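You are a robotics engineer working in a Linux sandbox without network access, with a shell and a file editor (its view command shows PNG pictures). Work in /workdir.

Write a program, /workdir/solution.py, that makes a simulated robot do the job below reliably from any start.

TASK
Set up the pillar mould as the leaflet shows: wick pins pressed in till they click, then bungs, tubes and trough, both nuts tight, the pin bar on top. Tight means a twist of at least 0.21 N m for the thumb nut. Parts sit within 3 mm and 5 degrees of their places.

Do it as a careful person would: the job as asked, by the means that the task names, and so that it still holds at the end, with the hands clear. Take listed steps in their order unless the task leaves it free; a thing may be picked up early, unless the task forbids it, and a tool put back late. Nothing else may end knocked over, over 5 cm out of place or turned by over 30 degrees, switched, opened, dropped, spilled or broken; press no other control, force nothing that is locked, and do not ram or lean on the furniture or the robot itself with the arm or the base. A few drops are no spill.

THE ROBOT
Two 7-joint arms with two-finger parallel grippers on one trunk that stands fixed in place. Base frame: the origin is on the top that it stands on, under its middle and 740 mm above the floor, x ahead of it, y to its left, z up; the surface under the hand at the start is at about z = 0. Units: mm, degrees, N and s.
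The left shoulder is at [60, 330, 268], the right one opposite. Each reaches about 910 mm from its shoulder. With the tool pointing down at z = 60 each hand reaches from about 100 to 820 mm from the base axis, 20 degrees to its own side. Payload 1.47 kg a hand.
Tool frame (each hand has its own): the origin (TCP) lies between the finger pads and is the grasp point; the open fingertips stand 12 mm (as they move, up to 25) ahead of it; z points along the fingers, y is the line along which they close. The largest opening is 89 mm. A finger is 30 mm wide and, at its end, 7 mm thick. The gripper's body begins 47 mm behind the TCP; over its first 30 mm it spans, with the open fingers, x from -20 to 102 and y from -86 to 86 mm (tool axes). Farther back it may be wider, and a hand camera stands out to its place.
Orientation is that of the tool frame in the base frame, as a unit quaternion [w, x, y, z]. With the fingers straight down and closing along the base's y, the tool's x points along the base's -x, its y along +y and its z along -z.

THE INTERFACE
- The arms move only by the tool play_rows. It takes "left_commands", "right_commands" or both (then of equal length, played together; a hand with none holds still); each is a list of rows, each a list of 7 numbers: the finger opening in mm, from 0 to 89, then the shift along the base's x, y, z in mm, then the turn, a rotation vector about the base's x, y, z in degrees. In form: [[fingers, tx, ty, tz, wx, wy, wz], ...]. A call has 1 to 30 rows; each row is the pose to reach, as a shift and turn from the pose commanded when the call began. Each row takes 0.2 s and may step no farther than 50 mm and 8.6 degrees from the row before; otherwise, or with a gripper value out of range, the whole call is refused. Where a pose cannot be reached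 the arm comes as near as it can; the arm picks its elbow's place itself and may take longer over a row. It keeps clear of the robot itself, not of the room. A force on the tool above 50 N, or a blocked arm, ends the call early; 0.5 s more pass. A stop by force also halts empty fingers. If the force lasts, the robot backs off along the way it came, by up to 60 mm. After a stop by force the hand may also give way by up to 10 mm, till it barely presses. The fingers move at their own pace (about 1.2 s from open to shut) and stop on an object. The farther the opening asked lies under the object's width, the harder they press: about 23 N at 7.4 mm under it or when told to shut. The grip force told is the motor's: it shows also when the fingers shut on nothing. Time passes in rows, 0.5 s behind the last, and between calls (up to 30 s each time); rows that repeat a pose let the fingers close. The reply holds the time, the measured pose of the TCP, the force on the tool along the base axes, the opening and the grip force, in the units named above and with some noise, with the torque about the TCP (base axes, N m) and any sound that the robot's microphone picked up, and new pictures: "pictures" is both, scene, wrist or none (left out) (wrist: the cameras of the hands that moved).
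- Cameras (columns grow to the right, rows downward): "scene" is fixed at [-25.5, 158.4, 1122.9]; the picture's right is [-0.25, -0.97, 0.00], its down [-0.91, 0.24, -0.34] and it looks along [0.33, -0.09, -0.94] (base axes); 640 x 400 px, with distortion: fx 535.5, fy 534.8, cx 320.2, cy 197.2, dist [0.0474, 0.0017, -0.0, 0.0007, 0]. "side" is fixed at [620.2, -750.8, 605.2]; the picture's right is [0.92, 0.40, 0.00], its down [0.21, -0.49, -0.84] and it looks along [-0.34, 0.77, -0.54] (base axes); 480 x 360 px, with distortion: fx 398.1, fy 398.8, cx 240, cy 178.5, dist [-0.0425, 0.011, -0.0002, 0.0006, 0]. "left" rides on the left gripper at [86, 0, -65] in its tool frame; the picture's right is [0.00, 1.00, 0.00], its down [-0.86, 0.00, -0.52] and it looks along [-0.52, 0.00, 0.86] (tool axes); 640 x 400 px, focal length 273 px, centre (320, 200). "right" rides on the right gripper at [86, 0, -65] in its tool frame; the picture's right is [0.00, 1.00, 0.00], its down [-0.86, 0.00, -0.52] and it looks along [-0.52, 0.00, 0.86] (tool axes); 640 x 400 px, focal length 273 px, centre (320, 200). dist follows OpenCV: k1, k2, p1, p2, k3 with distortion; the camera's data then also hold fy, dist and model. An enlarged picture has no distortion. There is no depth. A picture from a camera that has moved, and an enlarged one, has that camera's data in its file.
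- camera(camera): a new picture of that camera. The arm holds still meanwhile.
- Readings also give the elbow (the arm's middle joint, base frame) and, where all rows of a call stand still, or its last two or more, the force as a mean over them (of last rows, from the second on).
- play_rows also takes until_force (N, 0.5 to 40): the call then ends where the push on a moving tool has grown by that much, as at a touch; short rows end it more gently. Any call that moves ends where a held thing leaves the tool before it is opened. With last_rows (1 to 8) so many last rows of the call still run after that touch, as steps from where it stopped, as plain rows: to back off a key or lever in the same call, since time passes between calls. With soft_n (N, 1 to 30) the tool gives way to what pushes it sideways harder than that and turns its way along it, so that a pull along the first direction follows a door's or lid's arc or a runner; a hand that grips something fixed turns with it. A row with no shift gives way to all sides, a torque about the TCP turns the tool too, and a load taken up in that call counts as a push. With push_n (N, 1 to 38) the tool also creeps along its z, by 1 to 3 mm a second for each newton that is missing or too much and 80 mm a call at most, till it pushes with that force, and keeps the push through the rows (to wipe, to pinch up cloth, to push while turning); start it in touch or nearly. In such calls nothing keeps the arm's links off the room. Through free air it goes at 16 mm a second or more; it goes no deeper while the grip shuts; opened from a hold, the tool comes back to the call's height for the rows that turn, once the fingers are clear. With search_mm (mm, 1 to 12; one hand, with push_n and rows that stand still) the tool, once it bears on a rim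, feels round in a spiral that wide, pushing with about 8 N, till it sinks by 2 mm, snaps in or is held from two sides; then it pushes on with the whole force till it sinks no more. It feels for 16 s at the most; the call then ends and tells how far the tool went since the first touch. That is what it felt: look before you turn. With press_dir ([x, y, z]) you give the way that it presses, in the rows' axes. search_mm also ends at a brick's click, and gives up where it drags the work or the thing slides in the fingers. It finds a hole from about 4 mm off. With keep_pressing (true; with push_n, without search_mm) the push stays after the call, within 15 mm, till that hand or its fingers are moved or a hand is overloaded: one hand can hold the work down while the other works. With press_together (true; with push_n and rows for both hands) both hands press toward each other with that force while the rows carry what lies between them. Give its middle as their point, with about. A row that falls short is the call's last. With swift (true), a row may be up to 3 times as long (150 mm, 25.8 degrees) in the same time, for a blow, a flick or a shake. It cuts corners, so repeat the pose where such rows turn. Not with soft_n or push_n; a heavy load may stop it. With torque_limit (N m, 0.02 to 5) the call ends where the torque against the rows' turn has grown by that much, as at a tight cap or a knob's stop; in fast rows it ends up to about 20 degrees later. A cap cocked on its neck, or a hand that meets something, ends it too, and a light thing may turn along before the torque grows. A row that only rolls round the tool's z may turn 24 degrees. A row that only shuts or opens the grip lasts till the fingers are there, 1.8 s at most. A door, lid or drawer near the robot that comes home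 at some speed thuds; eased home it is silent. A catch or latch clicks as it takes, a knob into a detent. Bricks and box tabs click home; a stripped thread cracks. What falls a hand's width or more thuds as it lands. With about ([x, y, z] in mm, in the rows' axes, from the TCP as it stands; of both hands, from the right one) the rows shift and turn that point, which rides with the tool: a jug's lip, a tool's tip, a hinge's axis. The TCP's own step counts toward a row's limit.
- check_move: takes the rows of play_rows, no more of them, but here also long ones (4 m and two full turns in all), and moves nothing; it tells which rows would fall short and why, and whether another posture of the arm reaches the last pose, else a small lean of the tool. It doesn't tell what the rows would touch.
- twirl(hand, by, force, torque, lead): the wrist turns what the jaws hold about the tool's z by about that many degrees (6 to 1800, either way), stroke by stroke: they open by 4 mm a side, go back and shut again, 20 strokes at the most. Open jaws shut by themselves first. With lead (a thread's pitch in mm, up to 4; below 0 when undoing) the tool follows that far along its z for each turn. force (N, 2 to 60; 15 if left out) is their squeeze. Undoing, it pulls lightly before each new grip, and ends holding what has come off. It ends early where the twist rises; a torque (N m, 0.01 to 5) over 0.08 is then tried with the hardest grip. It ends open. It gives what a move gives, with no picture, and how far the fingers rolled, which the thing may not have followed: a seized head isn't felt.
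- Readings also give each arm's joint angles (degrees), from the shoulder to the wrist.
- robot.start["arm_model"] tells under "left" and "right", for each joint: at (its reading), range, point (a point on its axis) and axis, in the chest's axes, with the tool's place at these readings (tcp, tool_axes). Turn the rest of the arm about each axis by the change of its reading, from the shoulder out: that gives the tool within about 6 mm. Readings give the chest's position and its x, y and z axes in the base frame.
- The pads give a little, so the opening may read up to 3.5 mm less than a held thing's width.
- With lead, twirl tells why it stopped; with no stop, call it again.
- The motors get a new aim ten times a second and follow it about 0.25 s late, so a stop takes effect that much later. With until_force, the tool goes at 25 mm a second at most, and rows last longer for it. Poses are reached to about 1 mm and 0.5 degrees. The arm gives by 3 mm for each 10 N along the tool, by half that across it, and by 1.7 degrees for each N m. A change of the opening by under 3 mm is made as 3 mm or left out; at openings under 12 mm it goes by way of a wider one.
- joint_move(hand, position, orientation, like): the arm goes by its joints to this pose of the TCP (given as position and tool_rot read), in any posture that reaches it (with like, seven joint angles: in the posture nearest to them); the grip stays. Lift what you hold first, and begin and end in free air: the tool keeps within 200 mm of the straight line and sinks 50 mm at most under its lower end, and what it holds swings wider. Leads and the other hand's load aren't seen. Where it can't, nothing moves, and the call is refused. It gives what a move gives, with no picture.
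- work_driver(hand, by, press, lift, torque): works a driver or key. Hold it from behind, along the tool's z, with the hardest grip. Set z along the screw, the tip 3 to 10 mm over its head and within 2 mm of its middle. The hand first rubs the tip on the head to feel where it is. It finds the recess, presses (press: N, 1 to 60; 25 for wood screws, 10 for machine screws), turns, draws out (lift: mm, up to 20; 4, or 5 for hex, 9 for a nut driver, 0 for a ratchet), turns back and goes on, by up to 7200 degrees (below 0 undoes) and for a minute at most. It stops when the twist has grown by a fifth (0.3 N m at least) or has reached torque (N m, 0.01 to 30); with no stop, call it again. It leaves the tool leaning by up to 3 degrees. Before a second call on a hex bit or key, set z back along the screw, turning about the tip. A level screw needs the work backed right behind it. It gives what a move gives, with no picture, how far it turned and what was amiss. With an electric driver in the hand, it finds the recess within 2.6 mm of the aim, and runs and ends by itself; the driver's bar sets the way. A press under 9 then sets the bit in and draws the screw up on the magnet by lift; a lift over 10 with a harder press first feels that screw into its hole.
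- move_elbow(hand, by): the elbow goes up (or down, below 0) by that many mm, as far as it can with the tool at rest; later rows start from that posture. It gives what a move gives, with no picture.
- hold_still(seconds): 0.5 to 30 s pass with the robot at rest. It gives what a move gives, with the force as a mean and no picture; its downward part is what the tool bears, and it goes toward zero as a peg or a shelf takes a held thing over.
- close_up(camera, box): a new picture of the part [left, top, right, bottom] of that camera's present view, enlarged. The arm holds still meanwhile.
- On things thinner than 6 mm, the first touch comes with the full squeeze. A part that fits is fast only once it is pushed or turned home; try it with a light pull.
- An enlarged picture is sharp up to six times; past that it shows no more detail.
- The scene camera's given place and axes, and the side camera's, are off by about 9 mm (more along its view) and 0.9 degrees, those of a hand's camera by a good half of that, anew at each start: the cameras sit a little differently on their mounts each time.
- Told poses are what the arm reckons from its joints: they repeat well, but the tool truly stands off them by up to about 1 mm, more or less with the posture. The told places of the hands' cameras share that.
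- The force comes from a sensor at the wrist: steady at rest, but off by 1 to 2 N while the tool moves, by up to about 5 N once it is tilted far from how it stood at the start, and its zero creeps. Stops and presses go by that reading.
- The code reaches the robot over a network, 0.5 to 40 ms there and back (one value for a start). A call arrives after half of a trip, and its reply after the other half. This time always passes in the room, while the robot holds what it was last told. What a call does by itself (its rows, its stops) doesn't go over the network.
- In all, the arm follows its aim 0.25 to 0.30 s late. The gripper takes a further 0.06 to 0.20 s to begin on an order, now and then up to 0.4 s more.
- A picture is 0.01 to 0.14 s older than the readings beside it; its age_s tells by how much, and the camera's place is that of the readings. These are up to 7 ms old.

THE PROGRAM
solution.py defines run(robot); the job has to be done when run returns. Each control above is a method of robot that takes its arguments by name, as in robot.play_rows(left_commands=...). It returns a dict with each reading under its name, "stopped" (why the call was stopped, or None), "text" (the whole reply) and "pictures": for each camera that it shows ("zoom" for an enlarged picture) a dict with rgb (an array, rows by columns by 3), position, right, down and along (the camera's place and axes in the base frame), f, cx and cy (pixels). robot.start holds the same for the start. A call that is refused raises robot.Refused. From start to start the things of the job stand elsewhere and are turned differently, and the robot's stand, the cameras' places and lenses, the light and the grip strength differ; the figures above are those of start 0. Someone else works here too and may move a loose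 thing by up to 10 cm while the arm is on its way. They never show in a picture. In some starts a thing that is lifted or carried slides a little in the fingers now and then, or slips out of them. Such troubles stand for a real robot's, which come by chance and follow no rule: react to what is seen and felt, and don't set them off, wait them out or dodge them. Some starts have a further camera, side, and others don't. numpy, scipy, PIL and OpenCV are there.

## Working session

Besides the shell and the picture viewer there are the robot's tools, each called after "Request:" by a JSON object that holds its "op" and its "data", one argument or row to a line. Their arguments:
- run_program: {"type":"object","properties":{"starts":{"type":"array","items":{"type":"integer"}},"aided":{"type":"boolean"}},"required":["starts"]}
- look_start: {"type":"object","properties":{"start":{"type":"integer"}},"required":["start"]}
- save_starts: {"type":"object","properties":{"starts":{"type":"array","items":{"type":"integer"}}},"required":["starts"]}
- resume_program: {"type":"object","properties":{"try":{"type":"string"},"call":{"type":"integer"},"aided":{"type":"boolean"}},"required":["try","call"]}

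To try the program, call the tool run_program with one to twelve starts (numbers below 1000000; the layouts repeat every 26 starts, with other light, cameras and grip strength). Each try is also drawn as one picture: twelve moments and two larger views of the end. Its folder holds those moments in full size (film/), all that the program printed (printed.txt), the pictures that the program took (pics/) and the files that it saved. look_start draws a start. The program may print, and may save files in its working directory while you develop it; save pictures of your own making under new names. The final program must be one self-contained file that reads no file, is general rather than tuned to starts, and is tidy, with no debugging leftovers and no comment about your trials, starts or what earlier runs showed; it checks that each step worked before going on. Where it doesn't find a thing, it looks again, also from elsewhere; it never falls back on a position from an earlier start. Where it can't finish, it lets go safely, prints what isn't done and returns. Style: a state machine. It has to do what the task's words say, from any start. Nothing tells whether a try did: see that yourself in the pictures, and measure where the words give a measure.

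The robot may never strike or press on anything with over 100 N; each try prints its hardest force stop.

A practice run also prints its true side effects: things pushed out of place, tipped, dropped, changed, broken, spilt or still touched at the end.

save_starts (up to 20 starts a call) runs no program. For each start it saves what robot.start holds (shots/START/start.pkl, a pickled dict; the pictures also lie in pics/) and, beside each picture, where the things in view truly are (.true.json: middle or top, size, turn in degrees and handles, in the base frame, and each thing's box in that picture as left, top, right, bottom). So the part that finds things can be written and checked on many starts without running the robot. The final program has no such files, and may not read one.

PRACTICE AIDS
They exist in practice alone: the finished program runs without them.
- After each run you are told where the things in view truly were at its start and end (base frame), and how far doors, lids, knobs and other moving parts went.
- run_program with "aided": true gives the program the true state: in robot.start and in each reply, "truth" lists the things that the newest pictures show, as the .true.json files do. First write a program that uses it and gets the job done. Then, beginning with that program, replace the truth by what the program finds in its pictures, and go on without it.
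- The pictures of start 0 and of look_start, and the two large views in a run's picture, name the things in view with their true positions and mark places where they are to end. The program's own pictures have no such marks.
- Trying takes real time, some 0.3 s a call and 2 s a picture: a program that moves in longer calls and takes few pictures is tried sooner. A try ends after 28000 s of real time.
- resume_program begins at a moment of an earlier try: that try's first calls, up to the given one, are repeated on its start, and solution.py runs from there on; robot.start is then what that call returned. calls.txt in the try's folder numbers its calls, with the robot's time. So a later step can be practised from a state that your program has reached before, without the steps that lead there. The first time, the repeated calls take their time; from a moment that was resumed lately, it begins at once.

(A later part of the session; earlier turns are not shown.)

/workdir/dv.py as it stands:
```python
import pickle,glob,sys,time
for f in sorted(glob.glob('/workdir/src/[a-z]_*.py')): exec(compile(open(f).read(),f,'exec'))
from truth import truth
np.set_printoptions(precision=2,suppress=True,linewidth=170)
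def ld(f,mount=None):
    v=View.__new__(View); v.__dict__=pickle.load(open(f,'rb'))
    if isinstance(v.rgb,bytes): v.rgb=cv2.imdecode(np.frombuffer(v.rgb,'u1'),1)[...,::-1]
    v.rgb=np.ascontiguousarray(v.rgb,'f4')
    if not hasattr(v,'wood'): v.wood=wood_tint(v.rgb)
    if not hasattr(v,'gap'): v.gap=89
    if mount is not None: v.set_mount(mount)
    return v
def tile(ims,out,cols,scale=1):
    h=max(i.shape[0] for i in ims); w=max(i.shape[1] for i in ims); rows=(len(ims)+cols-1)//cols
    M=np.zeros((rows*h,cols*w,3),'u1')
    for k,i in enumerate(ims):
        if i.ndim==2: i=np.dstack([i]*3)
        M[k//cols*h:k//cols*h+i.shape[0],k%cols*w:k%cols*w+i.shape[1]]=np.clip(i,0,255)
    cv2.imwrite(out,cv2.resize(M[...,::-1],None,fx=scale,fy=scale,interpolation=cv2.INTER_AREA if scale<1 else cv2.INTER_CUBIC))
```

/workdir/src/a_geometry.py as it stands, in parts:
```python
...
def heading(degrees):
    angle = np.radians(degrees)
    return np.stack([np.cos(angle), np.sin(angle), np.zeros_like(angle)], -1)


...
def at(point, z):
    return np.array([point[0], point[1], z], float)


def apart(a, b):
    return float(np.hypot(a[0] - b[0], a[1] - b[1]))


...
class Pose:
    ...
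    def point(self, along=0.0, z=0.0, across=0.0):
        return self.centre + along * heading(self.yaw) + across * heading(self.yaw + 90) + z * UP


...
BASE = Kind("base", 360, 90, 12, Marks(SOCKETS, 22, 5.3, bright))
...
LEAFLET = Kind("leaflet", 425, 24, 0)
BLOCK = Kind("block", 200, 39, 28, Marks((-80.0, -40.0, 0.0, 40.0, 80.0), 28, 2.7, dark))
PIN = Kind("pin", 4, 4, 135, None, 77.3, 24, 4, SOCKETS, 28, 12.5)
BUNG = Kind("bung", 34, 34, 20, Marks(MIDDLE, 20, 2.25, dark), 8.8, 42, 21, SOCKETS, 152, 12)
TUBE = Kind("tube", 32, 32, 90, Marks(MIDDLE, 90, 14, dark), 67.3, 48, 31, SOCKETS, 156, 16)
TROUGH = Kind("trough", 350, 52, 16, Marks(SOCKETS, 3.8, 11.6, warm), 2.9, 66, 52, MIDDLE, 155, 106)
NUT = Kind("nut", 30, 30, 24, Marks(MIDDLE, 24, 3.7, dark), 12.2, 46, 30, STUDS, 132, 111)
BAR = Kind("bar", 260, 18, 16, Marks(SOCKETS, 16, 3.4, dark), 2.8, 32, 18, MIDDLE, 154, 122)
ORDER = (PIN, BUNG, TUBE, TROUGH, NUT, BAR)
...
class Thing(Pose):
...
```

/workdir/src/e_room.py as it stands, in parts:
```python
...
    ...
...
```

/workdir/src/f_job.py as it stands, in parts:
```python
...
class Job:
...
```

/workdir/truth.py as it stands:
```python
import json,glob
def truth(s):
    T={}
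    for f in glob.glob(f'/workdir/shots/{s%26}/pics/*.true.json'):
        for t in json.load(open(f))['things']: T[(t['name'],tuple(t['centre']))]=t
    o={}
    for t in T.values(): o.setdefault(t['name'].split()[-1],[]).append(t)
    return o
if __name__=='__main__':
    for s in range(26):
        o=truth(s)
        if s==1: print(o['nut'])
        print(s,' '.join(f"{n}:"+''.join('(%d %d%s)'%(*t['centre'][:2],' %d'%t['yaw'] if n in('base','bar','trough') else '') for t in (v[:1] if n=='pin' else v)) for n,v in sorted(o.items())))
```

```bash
        """Whether the arm at these angles keeps off the wall, the mast and the other arm's resting place."""
        points, axes, tcp, tool = hand.chain.forward(joints)
        housings = points[[3, 5], 1] + 85 * np.abs(axes[[3, 5], 1]) + 50
        extremes = tcp[1] + np.array([[92, 0, -80], [0, 50, -55], [0, -50, -55]]) @ tool[1] + 35
        line = np.vstack([np.linspace(points[3], points[5], 5), points[6], tcp - 70 * tool[:, 2]])
        other = COLUMNS[(1 + hand.side) // 2]
        return (max(*housings, *extremes) < self.edge + 12 and np.hypot(line[:, 0], line[:, 1]).min() > 105
                and np.hypot(*(line - other)[:, :2].T).min() > 165)

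    def admits(self, hand, place, tool):
        joints = hand.posture(place, tool)
        return joints is not None and abs(joints[6]) < 162 and joints[3] > 38 and self.arm_is_clear(hand, joints)

    def staging(self, hand, place, tool):
        """The nearest place from which the arm can swing freely, or None."""
        outward = hand.azimuth(place)
        shifts = [(length * (1 + abs(np.sin(np.radians(way)))), length * heading(outward + way))
                  for length in range(30, 300, 30) for way in range(0, 360, 30)]
        for _, shift in [(0, 0)] + sorted(shifts, key=lambda one: one[0]):
            spot = place + shift
            if (spot[0] > 150 and min(apart(spot, column) for column in COLUMNS) > 265
                    and apart(spot, hand.shoulder) < 620 and self.admits(hand, spot, tool)):
                return spot
        return None

    def outlook(self, hand, outward, radius=380.0, lean=-15.0):
        """A pose high over the table, turned outward by this much or as far as the wall allows."""
        for angle in np.arange(outward, outward - 100, -5.0) * hand.side:
            place, tool = at(hand.shoulder + radius * heading(angle), 380), attitude(angle + 180, lean)
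            if self.admits(hand, place, tool):
                break
        return place, tool


@dataclass
class Plan:
    """Which hand takes which thing, how its tool stands at both ends, and how much room that leaves."""
    hand: Hand
    thing: Thing
    lean: float
    yaw: float
    end_yaw: float
    room: float
    spot: Thing = None      # where the thing is set down on the way; None where it goes to the mould


class Planner:
    """Chooses grips that keep the hand clear of everything, and a stop on the way where one is needed."""
    LEAST, FAIR, AMPLE = 2.0, 6.0, 14.0
    LEANS = (0.0, -15.0, 15.0, -30.0, 30.0, 40.0)

    def __init__(self, room):
        self.room, self.refused = room, []

    def stance(self, hand, thing, lean, yaws, points):
        """The roomiest of these yaws at which the hand reaches the thing, as (room, yaw), or None."""
        if not 70 < apart(thing.centre, hand.shoulder) < 740:
            return None
        ranked = []
        for yaw in yaws:
            if not any(hand is who and lean == how and apart(thing.centre, where) < 15 and abs(wrap(yaw - way)) < 25
                       for who, how, where, way in self.refused):
                tool = attitude(yaw, lean)
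                room = min(self.AMPLE, hand_clearance(points, grasp_path(thing, tool)[2], tool, thing.kind.opening),
                           load_clearance(points, thing, tool) if lean and thing in self.room.loose else 99)
                ranked.append((room - 0.02 * abs(wrap(yaw - hand.azimuth(thing.centre) - 180)), room, yaw))
        for _, room, yaw in sorted(ranked, reverse=True):
            tool = attitude(yaw, lean)
            high, _, grip = grasp_path(thing, tool)
            if (room >= self.LEAST and self.room.admits(hand, grip, tool) and self.room.admits(hand, high, tool)
                    and self.room.staging(hand, high, tool) is not None):
                return room, yaw
        return None

    def pick_yaws(self, thing):
        if thing.kind is PIN:
            return [thing.yaw + way for way in range(0, 360, 15) if abs(wrap(way, 180)) > 20]
        return [thing.yaw, thing.yaw + 180] if thing.kind.long else list(range(0, 360, 15))

    def direct(self, thing, slot, known_as=None):
        """The best plan that takes the thing straight to its place on the mould, or None."""
        kind, plans = thing.kind, []
        target = self.room.seated(kind, slot, LOWEST.get(kind))
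        here = self.room.obstacles(thing, known_as or thing)
        there = self.room.obstacles(target) if not kind.long else np.zeros((0, 3))
        ways = (0, 180) if kind.long else (30, -30, 150, -150) if kind is not NUT else (60, -60, 120, -120)
        for lean in self.LEANS if kind is PIN else (0.0,):
            for hand in self.room.hands:
                pick = self.stance(hand, thing, lean, self.pick_yaws(thing), here)
                fit = pick and self.stance(hand, target, lean, [target.yaw + way for way in ways], there)
                if fit:
                    plans.append(Plan(hand, thing, lean, pick[1], fit[1], pick[0]))
            if any(plan.room >= self.FAIR for plan in plans):
                break
        return max(plans, default=None, key=lambda plan: plan.room - 0.02 * max(
            apart(place, plan.hand.shoulder) for place in (thing.centre, target.centre)))

    def is_free(self, spot, known_as, margin):
        points = self.room.obstacles(spot, known_as)
        return spot.outline_distance(points).min(initial=99) > margin and spot.centre[1] < self.room.edge - 100

    def relay(self, thing, slot):
        """A plan that sets a round thing down where an upright hand can take it to the mould, or None."""
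        here = self.room.obstacles(thing, thing)
        spots = [Thing(np.array([x, y, 0.0]), 0.0, thing.kind) for x in range(170, 541, 25)
                 for y in self.room.base.centre[1] + np.arange(-450, 451, 25)]
        spots = [spot for spot in sorted(spots, key=lambda spot: apart(spot.centre, thing.centre))
                 if min(apart(spot.centre, column) for column in COLUMNS) > 250]
        for least in (self.FAIR, self.LEAST):
            for lean in self.LEANS:
                for hand in sorted(self.room.hands, key=lambda hand: apart(thing.centre, hand.shoulder)):
                    pick = self.stance(hand, thing, lean, self.pick_yaws(thing), here)
                    for spot in (spot for spot in spots if self.is_free(spot, thing, 30)) if pick and pick[0] >= least else ():
                        drop = self.stance(hand, spot, lean, self.pick_yaws(spot), self.room.obstacles(spot, thing))
                        onward = drop and drop[0] >= self.FAIR and self.direct(spot, slot, thing)
                        if onward and onward.room >= self.FAIR:
                            return Plan(hand, thing, lean, pick[1], drop[1], pick[0], spot)
        return None

    def slide(self, thing, slot):
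        """A plan that slides a long thing sideways with shut fingers till it can be gripped, or None."""
        pushed = replace(thing, kind=replace(thing.kind, tip=thing.kind.marks.z, opening=0.0, gap=0.0))
        here = self.room.obstacles(thing, thing)
        for way in sorted((1, -1), key=lambda way: -apart(thing.point(across=way), self.room.base.centre)):
            for distance in range(10, 91, 10):
                spot = replace(thing, centre=thing.point(across=way * distance))
                if not self.is_free(spot, thing, 4):
                    break
                onward = self.direct(spot, slot, thing)
                for lean in self.LEANS[:3] if onward and onward.room >= self.FAIR + 3 else ():
                    for hand in sorted(self.room.hands, key=lambda hand: apart(thing.centre, hand.shoulder)):
                        start = self.stance(hand, pushed, lean, [thing.yaw + 90, thing.yaw - 90], here)
                        if start and self.stance(hand, replace(pushed, centre=spot.centre), lean, [start[1]], here):
                            return Plan(hand, pushed, lean, start[1], start[1], start[0], spot)
        return None

    def plan(self, kind, slot):
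        """The best way to bring a thing of this kind to this place on the mould, or None."""
        target = self.room.seated(kind, slot)
        things = sorted((thing for thing in self.room.loose if thing.kind is kind),
                        key=lambda thing: apart(thing.centre, target.centre))
        best = None
        for thing in things:
            plan = self.direct(thing, slot)
            if plan and (not best or plan.room - abs(plan.lean) > best.room - abs(best.lean)):
                best = plan
            if best and best.room >= self.AMPLE and not best.lean:
                break
        if kind is PIN or best and best.room >= self.FAIR:
            return best
        detours = (self.slide(thing, slot) if kind.long else self.relay(thing, slot) for thing in things)
        return next(filter(None, detours), best)


LOWEST = {PIN: -2.0, BUNG: 124.0}

E
cat > src/f_job.py <<'E'
# ---------------------------------------------------------------- the job

class Stuck(Exception):
    """The job cannot go on."""


FLANGE = Marks(SOCKETS, 16, 17, ruddy)
NUDGES = [np.array([x, y, 0.0]) for x, y in sorted(
    ((x, y) for x in np.arange(-4.5, 4.6, 1.5) for y in (-1.5, 0.0, 1.5)), key=lambda shift: np.hypot(shift[0], 1.4 * shift[1]))]
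FEEDS = {PIN: (19.5, 10, 3), BUNG: (131, 124, 2), TUBE: (19, 12, 6), TROUGH: (109, 101, 5), NUT: (126, 112, 3), BAR: (125, 118, 2.5)}


class Job:
    """The state machine: each state is a method that returns the next one."""

    def __init__(self, robot):
        self.robot = robot
        self.left, self.right = self.hands = Hand(robot, "left"), Hand(robot, "right")
        self.room = Room(self.hands)
        self.planner = Planner(self.room)
        self.hand = self.kind = self.slot = self.plan = self.hold = None
        self.parked, self.tries = set(), {}

    def run(self):
        state = self.survey
        try:
            while state:
                state = state()
        except Stuck as reason:
            print("Stopped:", reason)
        self.withdraw()

    # ------------------------------------------------------------ getting about

    def travel(self, hand, place, tool):
        """Takes the hand to a pose at carrying height or over it, with the other arm out of the way."""
        other = self.right if hand is self.left else self.left
        if other not in self.parked:
            self.park(other)
        self.parked.discard(hand)
        self.go(hand, place, tool)

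    def go(self, hand, place, tool):
        if hand.aim[2] < CARRY_HEIGHT - 5:
            hand.move(at(hand.aim, CARRY_HEIGHT))
        if apart(hand.aim, place) > 60 or np.linalg.norm(turn_of(tool @ hand.aim_tool.T)) > 20:
            here, there = self.room.staging(hand, hand.aim, hand.aim_tool), self.room.staging(hand, place, tool)
            if there is None:
                raise Stuck("there is no way for the arm")
            if here is not None and apart(here, hand.aim) > 1:
                hand.move(here)
            way = np.linspace(hand.joints, hand.posture(there, tool), 10)[1:-1]
            if not all(self.room.arm_is_clear(hand, joints) for joints in way):
                angle = -20 * hand.side
                hand.swing(at(hand.shoulder + 330 * heading(angle), CARRY_HEIGHT + 20),
                           turn([0, 0, angle - hand.azimuth(there)]) @ tool)
            hand.swing(there, tool)
        if not hand.move(place, tool) and hand.stopped:
            raise Stuck("the arm met something on its way")

    def park(self, hand):
        self.go(hand, *self.room.outlook(hand, 70, lean=0))
        self.parked.add(hand)

    def withdraw(self):
        for hand in self.hands:
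            if hand not in self.parked:
                self.park(hand)
        missing = [f"{kind.name} at {slot:+.0f}" for kind in ORDER for slot in kind.slots if (kind, slot) not in self.room.fitted]
        print("Not done: " + ", ".join(missing) if missing else "The mould is set up.")

    # ------------------------------------------------------------ looking

    def look_round(self, hand, angles):
        views = []
        for outward in angles:
            self.go(hand, *self.room.outlook(hand, outward, 330 if outward < -60 else 380))
            views.append(hand.look())
            if hand is self.left:
                self.room.edge = max(self.room.edge, table_edge(views))
        hand.wood = np.median([view.wood[:2] for view in views], axis=0)
        for view in views:
            view.wood[:2] = hand.wood
        return views

    def calibrate(self, hand):
        """Fits the camera's mount and the base's pose to the sockets, seen from five sides."""
        base, views = self.room.base, []
        middle = base.point(min(SOCKETS[1:-1], key=lambda along: apart(base.point(along), hand.shoulder)))
        for way, z, lean in ((180, 280, 0), (80, 175, 0), (180, 175, -25), (280, 175, 0), (240, 132, 0)):
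            tool = attitude(hand.azimuth(middle) + way, lean)
            if not views:
                self.travel(hand, at(middle, z), tool)
            hand.move(at(middle, max(z, 175)), tool)
            if z >= 175 or hand.feel(at(middle, z)):
                views.append(hand.look(at(middle, BASE.marks.z), 0.46 * (z + 70)))
        hand.move(at(middle, CARRY_HEIGHT))
        for slack in (22, 3):
            sightings = [(view, [(along, view.project(centre)) for along, centre in find_marks(view, base, BASE.marks, slack)])
                         for view in views]
            if sum(bool(pixels) for _, pixels in sightings) < 3:
                raise Stuck("the base's sockets cannot be made out")
            hand.mount, base, misfit = adjust(sightings, base, hand.mount)
        if misfit > 1.0:
            raise Stuck("the views of the base's sockets disagree")
        self.room.base = Thing(base.centre, base.yaw, BASE)

    def take_stock(self, views):
        """Notes where the loose things are that these views show."""
        room = self.room
        centre, half = np.array([300.0, room.edge - 625, 0.0]), (380, 640)
        room.leaflet = next(iter(search(LEAFLET, views, centre, half)), room.leaflet)
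        room.loose = []
        for kind in (TROUGH, BAR, BLOCK, TUBE, BUNG, NUT):
            wanted = 1 if kind is BLOCK else sum((kind, slot) not in room.fitted for slot in kind.slots)
            for pose in self.unclaimed(search(kind, views, centre, half), kind)[:wanted]:
                if kind is BLOCK:
                    room.block = Thing(pose.centre, pose.yaw, BLOCK)
                    room.loose += [Thing(pose.point(along, PIN_FOOT), pose.yaw, PIN) for along in BLOCK.marks.places]
                else:
                    room.loose.append(Thing(pose.centre, pose.yaw, kind))

    def unclaimed(self, poses, kind, known_as=None):
        """Those of the poses that no other known thing accounts for."""
        others = [other for other in self.room.standing() if other is not known_as and (kind is not BLOCK or other.kind not in (PIN, BLOCK))]
        return [pose for pose in poses if all(other.outline_distance(pose.centre) > 6 for other in others)]

    def shift(self, thing, pose):
        """Takes a new pose for a thing; the block's pins go with it."""
        yaw = thing.yaw + wrap(pose.yaw - thing.yaw, 180)
        if thing is self.room.block:
            for pin in (other for other in self.room.loose if other.kind is PIN):
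                along = (pin.centre - thing.centre) @ heading(thing.yaw)
                pin.centre, pin.yaw = Pose(pose.centre, yaw).point(along, PIN_FOOT), yaw
        thing.centre, thing.yaw = pose.centre, yaw

    def sight(self, thing):
        """Looks for the thing round its known place, and notes where it is; False where it doesn't show."""
        view = self.hand.look(thing.point(z=thing.kind.height), 125 + thing.kind.length / 3)
        poses = self.unclaimed(search(thing.kind, [view], thing.centre, 115, 0.4), thing.kind, thing)
        if poses:
            self.shift(thing, next((pose for pose in poses if apart(pose.centre, thing.centre) < 10), poses[0]))
        return bool(poses)

    def gauge(self, pose, marks, near, slack):
        """The pose as its marks round the place near give it, or None."""
        span = 1.6 * marks.radius + slack + (8 if len(marks.places) == 1 else 50)
        return measure(self.hand.look(at(near, pose.centre[2] + marks.z), span), pose, marks, slack)

    def mould_marks(self):
        """The marks that show on the mould before the present part is on."""
        free = tuple(slot for slot in SOCKETS if (self.kind, slot) not in self.room.fitted or self.kind is PIN)
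        if self.kind in (PIN, BUNG, TUBE):
            return replace(FLANGE if self.kind is TUBE else BASE.marks, places=free)
        if self.kind is TROUGH:
            return Marks(SOCKETS, TUBE.seat + TUBE.height, TUBE.marks.radius, dark)
        return replace(TROUGH.marks, z=TROUGH.seat + TROUGH.marks.z, shade=dark)

    def check_base(self):
        """Measures where the base stands now."""
        base = self.room.base
        for _ in range(2):
            pose = self.gauge(base, self.mould_marks(), base.point(np.clip(self.slot, -100, 100)), 6)
            if pose:
                base.centre, base.yaw = pose.centre, pose.yaw
                return True
            for pose in search(BASE, [self.hand.look()], base.centre, 115, 0.3)[:1]:
                self.shift(base, pose)
        return False

    # ------------------------------------------------------------ states

    def survey(self):
        seen = {self.right: self.look_round(self.right, (-15, 28, 70))}
        self.parked.add(self.right)
        seen[self.left] = self.look_round(self.left, (-15, 28, 70, -42, -75))
        poses = search(BASE, sum(seen.values(), []), np.array([330.0, 0.0, 0.0]), (300, 600))
        if not poses:
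            raise Stuck("the mould's base is not to be seen")
        self.room.base = Thing(poses[0].centre, poses[0].yaw, BASE)
        self.calibrate(self.left)
        self.park(self.left)
        self.parked.discard(self.right)
        seen[self.right] += self.look_round(self.right, (-42, -75))
        self.calibrate(self.right)
        for hand, views in seen.items():
            for view in views:
                view.set_mount(hand.mount)
        self.take_stock(sum(seen.values(), []))
        return self.choose

    def choose(self):
        room = self.room
        todo = [(kind, slot) for kind in ORDER for slot in (kind.slots if kind is TUBE else kind.slots[::-1])[::-1]
                if (kind, slot) not in room.fitted]
        if not todo:
            return None
        self.kind, self.slot = todo[0]
        self.tries[todo[0]] = self.tries.get(todo[0], 0) + 1
        if self.tries[todo[0]] > 8:
            raise Stuck(f"the {self.kind.name} could not be fitted")
        self.plan = self.planner.plan(self.kind, self.slot)
        if not self.plan:
            raise Stuck(f"no {self.kind.name} is within reach")
        self.hand = self.plan.hand
        return self.approach

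    def approach(self):
        plan, hand = self.plan, self.hand
        tool = attitude(plan.yaw, plan.lean)
        self.travel(hand, grasp_path(plan.thing, tool)[0], tool)
        hand.grip(plan.thing.kind.opening)
        shown = self.room.block if self.kind is PIN else next(
            thing for thing in self.room.loose if thing.centre is plan.thing.centre)
        before = shown.centre
        if not self.sight(shown):
            raise Stuck(f"the {self.kind.name} is not where it was")
        if apart(before, shown.centre) > 8:
            return self.choose
        if self.kind.long and plan.spot:
            plan.thing.centre = shown.centre
            return self.slide
        return self.grasp

    def grasp(self):
        plan, hand, kind, thing = self.plan, self.hand, self.kind, self.plan.thing
        tool = attitude(plan.yaw, plan.lean)
        high, over, grip = grasp_path(thing, tool)
        if not hand.reaches([high, over, grip], tool):
            self.planner.refused.append((hand, plan.lean, thing.centre, plan.yaw))
            return self.choose
        hand.move(high, tool)
        shown = self.room.block if kind is PIN else thing
        if hand.feel(over, tool):
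            pose = self.gauge(shown, shown.kind.marks, thing.centre, 7)
            if pose:
                self.shift(shown, pose)
                if kind.long:
                    tool = attitude(plan.yaw + wrap(thing.yaw - plan.yaw, 180))
                high, over, grip = grasp_path(thing, tool)
                if hand.move(over, tool) and hand.feel(grip, tool, 3, 3):
                    hand.grip(max(kind.gap - 14, 0))
                    if abs(hand.gap - kind.gap) < 2.5:
                        return self.lift
                    hand.grip(kind.opening)
        hand.move(at(hand.aim, max(hand.aim[2], over[2])))
        hand.move(high)
        return self.choose

    def lift(self):
        hand, thing = self.hand, self.plan.thing
        pose = Pose(thing.centre - hand.tool[:, 1] * ((thing.centre - hand.place) @ hand.tool[:, 1]), thing.yaw)
        if self.kind.marks:
            pose = self.gauge(pose, self.kind.marks, pose.point(40 * self.kind.long * np.sign(hand.tool[:, 0] @ heading(pose.yaw))), 3) or pose
        self.hold = Pose(hand.tool.T @ (pose.centre - hand.place), pose.yaw - yaw_of(hand.tool))
        self.room.loose.remove(thing)
        high, over, _ = grasp_path(thing, hand.aim_tool)
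        hand.move(over, step=10)
        hand.move(high)
        return self.set_down if self.plan.spot else self.carry

    def held(self):
        """Where the thing in the hand is."""
        return Pose(self.hand.place + self.hand.tool @ self.hold.centre, yaw_of(self.hand.tool) + self.hold.yaw)

    def still_held(self):
        if abs(self.hand.gap - self.kind.gap) > 3:
            raise Stuck(f"the {self.kind.name} slipped out")
        if self.kind.marks:
            pose = self.held()
            seen = self.gauge(pose, self.kind.marks, pose.point(40 * self.kind.long * np.sign(self.hand.tool[:, 0] @ heading(pose.yaw))), 5)
            self.slid = None if seen is None else (self.hand.tool.T @ (seen.centre - pose.centre), seen.yaw - pose.yaw)

    def set_down(self):
        plan, hand = self.plan, self.hand
        tool = attitude(plan.end_yaw, plan.lean)
        high, over, _ = grasp_path(plan.spot, tool)
        self.travel(hand, high, tool)
        self.still_held()
        hand.feel(over)
        hand.feel(at(over, (plan.spot.centre - tool @ self.hold.centre)[2] - 3), force=3, step=2)
        self.room.loose.append(Thing(at(self.held().centre, 0), 0.0, self.kind))
        hand.grip(self.kind.opening)
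        self.hold = None
        hand.move(over)
        hand.move(high)
        return self.choose

    def slide(self):
        plan, hand = self.plan, self.hand
        tool = attitude(plan.yaw, plan.lean)
        high, over, grip = grasp_path(plan.thing, tool)
        thing = next(thing for thing in self.room.loose if thing.kind is self.kind)
        hand.move(high, tool)
        if hand.feel(over) and not hand.feel(grip - 4 * UP, force=3, step=2) and hand.place[2] < grip[2] + 3:
            way = plan.spot.centre - thing.centre
            hand.move(hand.aim + way * (1 + 6 / np.linalg.norm(way)), step=4, push_n=6)
            thing.centre = plan.spot.centre
        hand.move(hand.aim + 30 * UP)
        hand.move(high + at(hand.aim - over, 0))
        self.sight(thing)
        return self.choose

    def over_slot(self, foot):
        """The pose of the tool that holds the part over its place with its foot at this height."""
        base = self.room.base
        yaw = self.plan.end_yaw
        if self.kind.long:
            yaw += wrap(base.yaw - self.hold.yaw - yaw, 180)
        tool = attitude(yaw, self.plan.lean)
        return base.point(self.slot, foot) - tool @ self.hold.centre, tool

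    def carry(self):
        hand = self.hand
        place, tool = self.over_slot(self.kind.above)
        aside = -60 * heading(self.room.base.yaw - 90) * self.kind.long
        self.travel(hand, at(place + aside, CARRY_HEIGHT), tool)
        self.still_held()
        if not self.kind.long:
            hand.feel(at(place, max(place[2], 180)), tool)
        if not self.check_base():
            raise Stuck("the mould is not to be made out")
        return self.feed

    def feed(self):
        """Lowers the part into its place, feeling round for it where it meets an edge."""
        hand, kind = self.hand, self.kind
        through, bottom, force = FEEDS[kind]
        place, tool = self.over_slot(kind.above)
        hand.move(at(place, hand.aim[2]), tool)
        if not hand.feel(place, tool):
            raise Stuck(f"something is in the {kind.name}'s way")
        for nudge in NUDGES:
            top = place + at(tool @ nudge, 0)
            hand.move(top, tool)
            if kind.above - bottom > 40:
                hand.feel(top - (kind.above - bottom - 26) * UP, tool, force)
            if self.held().centre[2] < bottom + 28 or kind.above - bottom <= 40:
                hand.feel(top - (kind.above - bottom) * UP, tool, force, 2)
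            if self.held().centre[2] < through:
                return {PIN: self.press, NUT: self.tighten}.get(kind, self.let_go)
            hand.move(at(hand.aim, top[2]), step=15)
        raise Stuck(f"the {kind.name} does not go in")

    def press(self):
        """Presses the pin home with the palm, till it clicks."""
        hand = self.hand
        if self.plan.lean:
            hand.grip(PIN.opening)
            hand.move(self.room.base.point(self.slot, 118), attitude(self.plan.end_yaw))
            hand.grip(0)
        hand.heard.clear()
        hand.feel(at(hand.aim, 85), force=22, step=3)
        if "snap" not in hand.heard:
            raise Stuck("the pin did not click")
        hand.move(hand.aim + 2 * UP)
        return self.let_go

    def tighten(self):
        hand = self.hand
        hand.grip(NUT.opening - 4)
        hand.move(at(hand.aim, 159))
        for _ in range(12):
            hand.twirl(by=720, force=15, torque=0.3, lead=1.5)
            if "rose to the torque" in hand.text:
                return self.let_go
            hand.move(at(hand.aim, max(hand.aim[2], 153.5)))
        raise Stuck("the nut does not tighten")

    def let_go(self):
        hand = self.hand
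        hand.grip(max(self.kind.gap + 16, hand.opening))
        self.hold = None
        self.room.fitted.add((self.kind, self.slot))
        hand.move(at(hand.aim, max(hand.aim[2] + 20, 190)), step=20)
        hand.look(self.room.base.point(self.slot, self.kind.seat + self.kind.height / 2), 60)
        hand.move(at(hand.aim, CARRY_HEIGHT))
        return self.choose


def run(robot):
    Job(robot).run()
E
cat > dbg2.py <<'E'


# ======== debugging harness (not part of the final program)
import pickle as _p, time as _t, traceback as _tb
def log(*a):
    with open('spy.txt','a') as f, np.printoptions(precision=1,suppress=True,linewidth=200): print('   #',*a,file=f)
class Spy:
    def __init__(s,r): s._r=r; s.start=r.start; s.Refused=r.Refused; s.n=0; s.t0=_t.time()
    def __getattr__(s,name):
        f=getattr(s._r,name)
        def g(**k):
            s.n+=1
            try: r=f(**k)
            except Exception as e:
                open('spy.txt','a').write(f'{s.n} {name} REFUSED {e}\n'); raise
            h='left' if 'left_commands' in k or 'left' in (k.get('hand'),k.get('camera')) else 'right'
            extra=[l[:260].replace('the force on the tool changed by as much as was asked; the commanded pose now lies on the row\'s line, as far along as the tool got','TOUCH') for l in r['text'].split('\n') if not l.startswith(('left_','right_','chest','clock','left joints','right joints','stops so far','taken','every row')) and 'of its own' not in l]
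            opts=''.join(f' {a[:5]}={b}' for a,b in k.items() if not a.endswith('commands') and a not in('hand','camera','box','position','orientation','like'))
            s_=f"{s.n} {name[:6]} {h[0]}{opts}"
            if h+'_position' in r and name not in('camera','close_up','check_move'): s_+=f" t{r['clock']} {r[h+'_position']} F{r[h+'_force']} T{r[h+'_wrist_torque']} g{r[h+'_finger_gap']} J{[round(x) for x in r[h+'_joint angles']]}"
            if r.get('truth') and name in('camera','close_up'): s.truth=r['truth']
            open('spy.txt','a').write(s_+(f' {extra}' if extra else '')+'\n')
            return r
        return g
_look=Hand.look
def _look2(self,*a,**k):
    v=_look(self,*a,**k); d=dict(v.__dict__); d['rgb']=cv2.imencode('.jpg',v.rgb[...,::-1].astype('u1'),[1,96,cv2.IMWRITE_JPEG_SAMPLING_FACTOR,0x111111])[1].tobytes()
    v.n=self.robot.n; _p.dump(d,open(f'v{v.n:04d}.pkl','wb')); return v
Hand.look=_look2
def _fmt(p): return None if p is None else f'({p.centre[0]:.1f} {p.centre[1]:.1f} {p.centre[2]:.0f} {p.yaw:.1f})'
_fm=find_marks
def find_marks(view,pose,marks,slack):
    f=_fm(view,pose,marks,slack)
    _p.dump((pose.centre,pose.yaw,(marks.places,marks.z,marks.radius,marks.shade.__name__),slack),open(f'm{view.n:04d}.pkl','wb'))
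    log('marks',view.n,f'r{marks.radius}',' '.join('%d:%.1f,%.1f'%(a,*(c-pose.point(a))[:2]) for a,c in f) or 'NONE'); return f
_se=search
def search(kind,views,*a):
    t=_t.time(); f=_se(kind,views,*a); log('search',kind.name,views[0].n,' '.join(_fmt(p) for p in f[:7]) or 'NONE'); return f
def _trace(name):
    f=getattr(Job,name)
    def g(self,*a,**k):
        r=f(self,*a,**k); P=self.plan
        if name=='choose' and r and P: log('PLAN',P.thing.kind.name,self.slot,P.hand.name,_fmt(P.thing),'lean',P.lean,'yaw %.0f %.0f room %.1f'%(P.yaw,P.end_yaw,P.room),'spot',_fmt(P.spot),'real %.0f'%(_t.time()-self.robot.t0))
        if name=='lift': log('hold',self.hold.centre,'%.2f'%self.hold.yaw)
        if name=='still_held': log('slid',getattr(self,'slid',None))
        if name=='calibrate': log('mount',a[0].mount,_fmt(self.room.base),self.room.edge)
        if name in STATES:
            log('>',name,'->',getattr(r,'__name__',r))
            _p.dump(self.snapshot(getattr(r,'__name__',None)),open(f's{self.robot.n:04d}.pkl','wb'))
        return r
    g.__name__=name; setattr(Job,name,g)
STATES=[n for n in 'survey choose approach grasp lift set_down slide carry feed press tighten let_go check inspect look_again recover'.split() if hasattr(Job,n)]
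for _n in STATES+['still_held','calibrate']:
    if hasattr(Job,_n): _trace(_n)
def _snap(self,state):
    R=self.room; T=lambda t: None if t is None else (t.centre,t.yaw,t.kind.name if hasattr(t,'kind') else None)
    return dict(state=state,base=T(R.base),block=T(R.block),leaflet=T(R.leaflet),edge=R.edge,loose=[T(t) for t in R.loose],fitted=[(k.name,s) for k,s in R.fitted],
                hands=[(h.mount,h.wood,h.opening,h in self.parked) for h in self.hands])
Job.snapshot=_snap
def restore(job,d):
    K={k.name:k for k in (BASE,BLOCK,LEAFLET)+ORDER}; R=job.room
    T=lambda t: None if t is None else Thing(t[0],t[1],K.get(t[2],LEAFLET))
    R.base,R.block,R.leaflet,R.edge=T(d['base']),T(d['block']),T(d['leaflet']),d['edge']; R.loose=[T(t) for t in d['loose']]; R.fitted={(K[k],s) for k,s in d['fitted']}
    for h,(m,w,o,p) in zip(job.hands,d['hands']):
        h.mount,h.wood,h.opening=m,w,o
        if p: job.parked.add(h)
def run(robot):
    job=Job(Spy(robot))
    if RESUME:
        restore(job,_p.loads(RESUME)); job.survey=lambda: job.choose
    job.run(); log('END real %.0f'%(_t.time()-job.robot.t0))
E
cat > build.sh <<'E'
#!/bin/bash
# build.sh [snapshot.pkl]  -> solution.py with the debugging harness;  build.sh final -> clean
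cd /workdir; cat src/[a-z]_*.py > solution.py
[ "$1" = final ] && exit
cat dbg2.py >> solution.py
python3 -c "import sys; print('RESUME =', repr(open(sys.argv[1],'rb').read()) if len(sys.argv)>1 else None)" $1 >> solution.py
E
chmod +x build.sh; ./build.sh; python3 t6.py 2>&1 | head -22
```

```text
1 edge [524.0, 524.0, 528.0, 528.0] [array([407., 237., 380.]), array([357.,  62., 380.])]
   base (337 -128 92)
   leaflet (505 -76 87)?
   trough (213 -99 90)
   bar (444 -87 92)
   block (141 144 82)?
   bung (404 356) (491 333) (465 245) (342 144) (153 -76)
   tube (340 -571) (116 -153) (220 -346) (408 -354) (286 -457)
   nut (434 -267) (419 -422) (232 -167)? (233 -23)? (692 335)? (233 -71)? (232 -119)? (64 269)? (233 -230)? (215 58)?
17.71121311187744
2 edge [828.0, 832.0, 832.0, 832.0, 832.0] [array([408., 237., 380.]), array([358.,  63., 380.])]
   base (364 229 92)
   leaflet (523 172 87)? (142 -442 0)?
   trough (156 78 102)
   bar (459 174 97)
   block (264 489 87)?
   bung (404 654) (387 579) (509 602) (98 479) (134 552)
   tube (229 -156) (336 -73) (505 -120) (376 -147) (289 -186)
   nut (415 -275)? (98 -230)? (182 8)? (172 53)? (670 646)?
18.150124549865723
3 edge [824.0, 824.0, 824.0, 824.0, 824.0] [array([408., 237., 380.]), array([358.,  63., 380.])]
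   base (331 199 90)
```

```bash
cd /workdir && cat > t7.py <<'E'
from dv import *
class FR:
    def __init__(s,st): s.start=st
def room_of(s):
    T=truth(s); st=pickle.load(open(f'shots/{s}/start.pkl','rb')); J=Job(FR(st)); R=J.room
    P=lambda t,k,z=0: Thing(at(t['centre'],z),t['yaw']%180,k)
    R.base=P(T['base'][0],BASE); by=R.base.centre[1]
    R.edge=525 if by<-50 else 625 if by<40 else 725 if by<140 else 825
    R.leaflet=Thing(R.base.centre+[180,0,0],90,LEAFLET)
    for k in (BUNG,TUBE,TROUGH,BAR,NUT): R.loose+=[P(t,k) for t in T.get(k.name,[])]
    pins=np.array([t['centre'] for t in T['pin']]); yaw=T['pin'][0]['yaw']%180; al=(pins-pins[0])@heading(yaw)
    c=pins[0]+heading(yaw)*(al.max()-80); R.block=Thing(at(c,0),yaw,BLOCK)
    R.loose+=[Thing(R.block.point(a,6),yaw,PIN) for a in BLOCK.marks.places]
    return J
for s in map(int,sys.argv[1:]):
    J=room_of(s); R=J.room; out=[]; t=time.time()
    for k in ORDER:
        o=''
        for slot in (k.slots[::-1] if k is TUBE else k.slots):
            for _ in range(3):
                if not any(x.kind is k for x in R.loose): R.fitted.add((k,slot)); break
                p=J.planner.plan(k,slot)
                if not p: o+=' FAIL'+str([x.centre[:2] for x in R.loose if x.kind is k]); R.fitted.add((k,slot)); break
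                o+=' '+p.hand.name[0]+(f'{p.lean:+.0f}' if p.lean else '')+(f'/{p.room:.0f}' if p.room<10 else '')
                th=next(x for x in R.loose if x.centre is p.thing.centre); R.loose.remove(th)
                if p.spot: R.loose.append(p.spot); o+=f'>{apart(p.spot.centre,th.centre):.0f}'
                else: R.fitted.add((k,slot)); break
        out.append(k.name[:2]+':'+o)
    print(s,' | '.join(out),'%.0fs'%(time.time()-t),flush=True)
E
(OMP_NUM_THREADS=1 python3 t7.py $(seq 0 2 25) > o1.txt 2>&1 &  OMP_NUM_THREADS=1 timeout 500 python3 t7.py $(seq 1 2 25) > o2.txt 2>&1; wait); sort -n o1.txt o2.txt
```

```text
0 pi: l r l-15 l-15 l-15 | bu: l l l l l-30/10>161 l | tu: l r r r r-15>100 r | tr: l | nu: | ba: l 4s
1 pi: r r r r r | bu: r r l l l | tu: r r r r-15>102 r r-15>296 r | tr: r | nu: r r | ba: r 5s
2 pi: l l l l l | bu: l l l l l+15>128 l | tu: l l l l r | tr: l | nu: | ba: l>10 l 1s
3 pi: l l l l l | bu: l l l l+30>178 l l-15>63 l | tu: l l l r r | tr: r | nu: | ba: l-15>10 l/10 2s
4 pi: r r r r l-15 | bu: l r l l l-30>135 l | tu: r r r r-15>235 r r-15>65 r | tr: r | nu: | ba: r 7s
5 pi: l l l l l | bu: l l l l l-15>95 l | tu: l l l r l | tr: l | nu: | ba: l 1s
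6 pi: l l l l l | bu: l l l l-30>321 l l-30>124 l | tu: l l l r l | tr: l/8 | nu: | ba: l/5>20 l 2s
7 pi: r r r r l | bu: r l r l l-15>43 l | tu: r r r r r-15>95 r | tr: r | nu: | ba: r/7 5s
8 pi: l+15 l+15 l+15 l+15/10 l+15 | bu: l l l l l+30/8>251 l | tu: r r r r r-15>98 r | tr: l | nu: | ba: FAIL[array([388., 121.])] 7s
9 pi: l l l l l | bu: l l l l-15>91 l l-15>136 l | tu: l r r r r | tr: l | nu: | ba: l 3s
10 pi: l l l l l-15 | bu: l l l l+15>262 l l+30>165 l | tu: l r r r r-15>87 r | tr: l | nu: | ba: r 6s
11 pi: l l l l l | bu: l l l l+30>220 l l+30>349 l | tu: r r r r r-15>108 r | tr: l>10 l/10 | nu: | ba: l>10 l 4s
12 pi: l l l-15 l-15 l-15 | bu: l l l l l+15>323 l | tu: r r r r r+15>156 r | tr: r/7 | nu: | ba: r/7 4s
13 pi: l l l l l | bu: l l l r-15>253 l l-15/10>27 l | tu: l l l r r+15>122 r | tr: l>10 l | nu: | ba: l/9 5s
14 pi: l l l l l | bu: l l l l+30>212 l l-30>121 l | tu: l r r r r | tr: l>10 l/9 | nu: | ba: l 3s
15 pi: r r r r-15 r-15 | bu: r r l l l-15>93 l | tu: r r r r r-15>110 r | tr: r | nu: | ba: FAIL[array([ 414., -148.])] 4s
16 pi: l l l l l-15 | bu: l l l+30>296 l l-30>153 l l-15>198 l | tu: l l l r r-30/10>162 r | tr: l/6 | nu: | ba: l>10 l 4s
17 pi: l l l l-15 l-15 | bu: l l l+30>274 l l+30>148 l l-15>130 l | tu: l l l r r | tr: l | nu: | ba: l>10 l 4s
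18 pi: l l l l l | bu: l l l l l-15>101 l | tu: l l l r r-15>101 l | tr: r>10 r | nu: | ba: l/7 2s
19 pi: r l l l l | bu: r r l l r-15>312 l | tu: r r r r-30/6>202 r r+30>174 r | tr: r/9 | nu: | ba: r 3s
20 pi: l l l l l | bu: l l l l l+30>298 l | tu: r r-15>268 r r-15>205 r r+15>166 r r-15>63 r | tr: l | nu: | ba: r>10 r 8s
21 pi: l+15/10 l-15/7 l+15 l+30 l-30/9 | bu: l l l l l | tu: r r r r FAIL[array([ 539., -219.])] | tr: l | nu: | ba: r/8 5s
22 pi: r r l l l | bu: l l l l-30>225 l l-15>114 l | tu: r r r r r-30>143 r | tr: r | nu: | ba: r 3s
23 pi: l l l l l | bu: l l l l-30>145 l l+30/6>165 l | tu: l r r r r+15>130 r | tr: l | nu: | ba: l 4s
24 pi: l l l l l-15 | bu: l l l l l+30>212 l | tu: l l r r r-15>91 l | tr: r/6 | nu: | ba: l 3s
25 pi: l l l l l | bu: l l r-15/7>200 l l-15>406 l l+30>51 l | tu: l r r r r+15>248 r | tr: l | nu: | ba: r 6s
```

Request:
{"op": "run_program", "data": {
  "starts": [0]
}}

```text
start 0: the program ran to its end; ended at 146 s after 92 calls; force stops 0; side effects: pm pin5 is still touched; picture: runs/025_start0/film.png
truly, at the start (base frame, mm): mould base middle [340.0, 82.0, 63.0], turned -94.0 degrees; bung middle [264.0, 533.0, 10.0], turned 72.0 degrees; mould tube middle [315.0, -405.0, 45.0], turned -96.0 degrees; bung middle [337.0, 425.0, 10.0], turned 102.0 degrees; mould tube middle [531.0, -176.0, 45.0], turned -14.0 degrees; bung middle [438.0, 458.0, 10.0], turned -154.0 degrees; mould tube middle [197.0, -265.0, 45.0], turned -142.0 degrees; bung middle [170.0, 273.0, 10.0], turned -113.0 degrees; mould tube middle [410.0, -234.0, 45.0], turned -179.0 degrees; bung middle [340.0, 361.0, 10.0], turned 47.0 degrees; mould tube middle [439.0, -97.0, 45.0], turned -166.0 degrees; pouring trough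 middle [195.0, 10.0, 8.0], turned -100.0 degrees; pin bar middle [466.0, 124.0, 8.0], turned 91.0 degrees; wick pin middle [227.0, 405.0, 74.0], turned 93.0 degrees; wick pin middle [230.0, 364.0, 74.0], turned 93.0 degrees; wick pin middle [235.0, 323.0, 74.0], turned 93.0 degrees
truly, at the end (base frame, mm): mould base middle [340.0, 82.0, 63.0], turned -94.0 degrees; bung middle [264.0, 533.0, 10.0], turned 72.0 degrees; mould tube middle [315.0, -405.0, 45.0], turned -96.0 degrees; bung middle [337.0, 425.0, 10.0], turned 102.0 degrees; mould tube middle [531.0, -176.0, 45.0], turned -14.0 degrees; bung middle [438.0, 458.0, 10.0], turned -154.0 degrees; mould tube middle [197.0, -265.0, 45.0], turned -142.0 degrees; bung middle [170.0, 273.0, 10.0], turned -113.0 degrees; mould tube middle [410.0, -234.0, 45.0], turned -179.0 degrees; bung middle [340.0, 361.0, 10.0], turned 47.0 degrees; mould tube middle [439.0, -97.0, 45.0], turned -166.0 degrees; pouring trough middle [195.0, 10.0, 8.0], turned -100.0 degrees; pin bar middle [466.0, 124.0, 8.0], turned 91.0 degrees; wick pin middle [227.0, 405.0, 74.0], turned 94.0 degrees; wick pin middle [230.0, 364.0, 74.0], turned 94.0 degrees; wick pin middle [235.0, 323.0, 74.0], turned 94.0 degrees
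Stopped: the pin did not click
Not done: pin at -100, pin at -50, pin at +0, pin at +50, pin at +100, bung at -100, bung at -50, bung at +0, bung at +50, bung at +100, tube at -100, tube at -50, tube at +0, tube at +50, tube at +100, trough at +0, nut at -160, nut at +160, bar at +0
```

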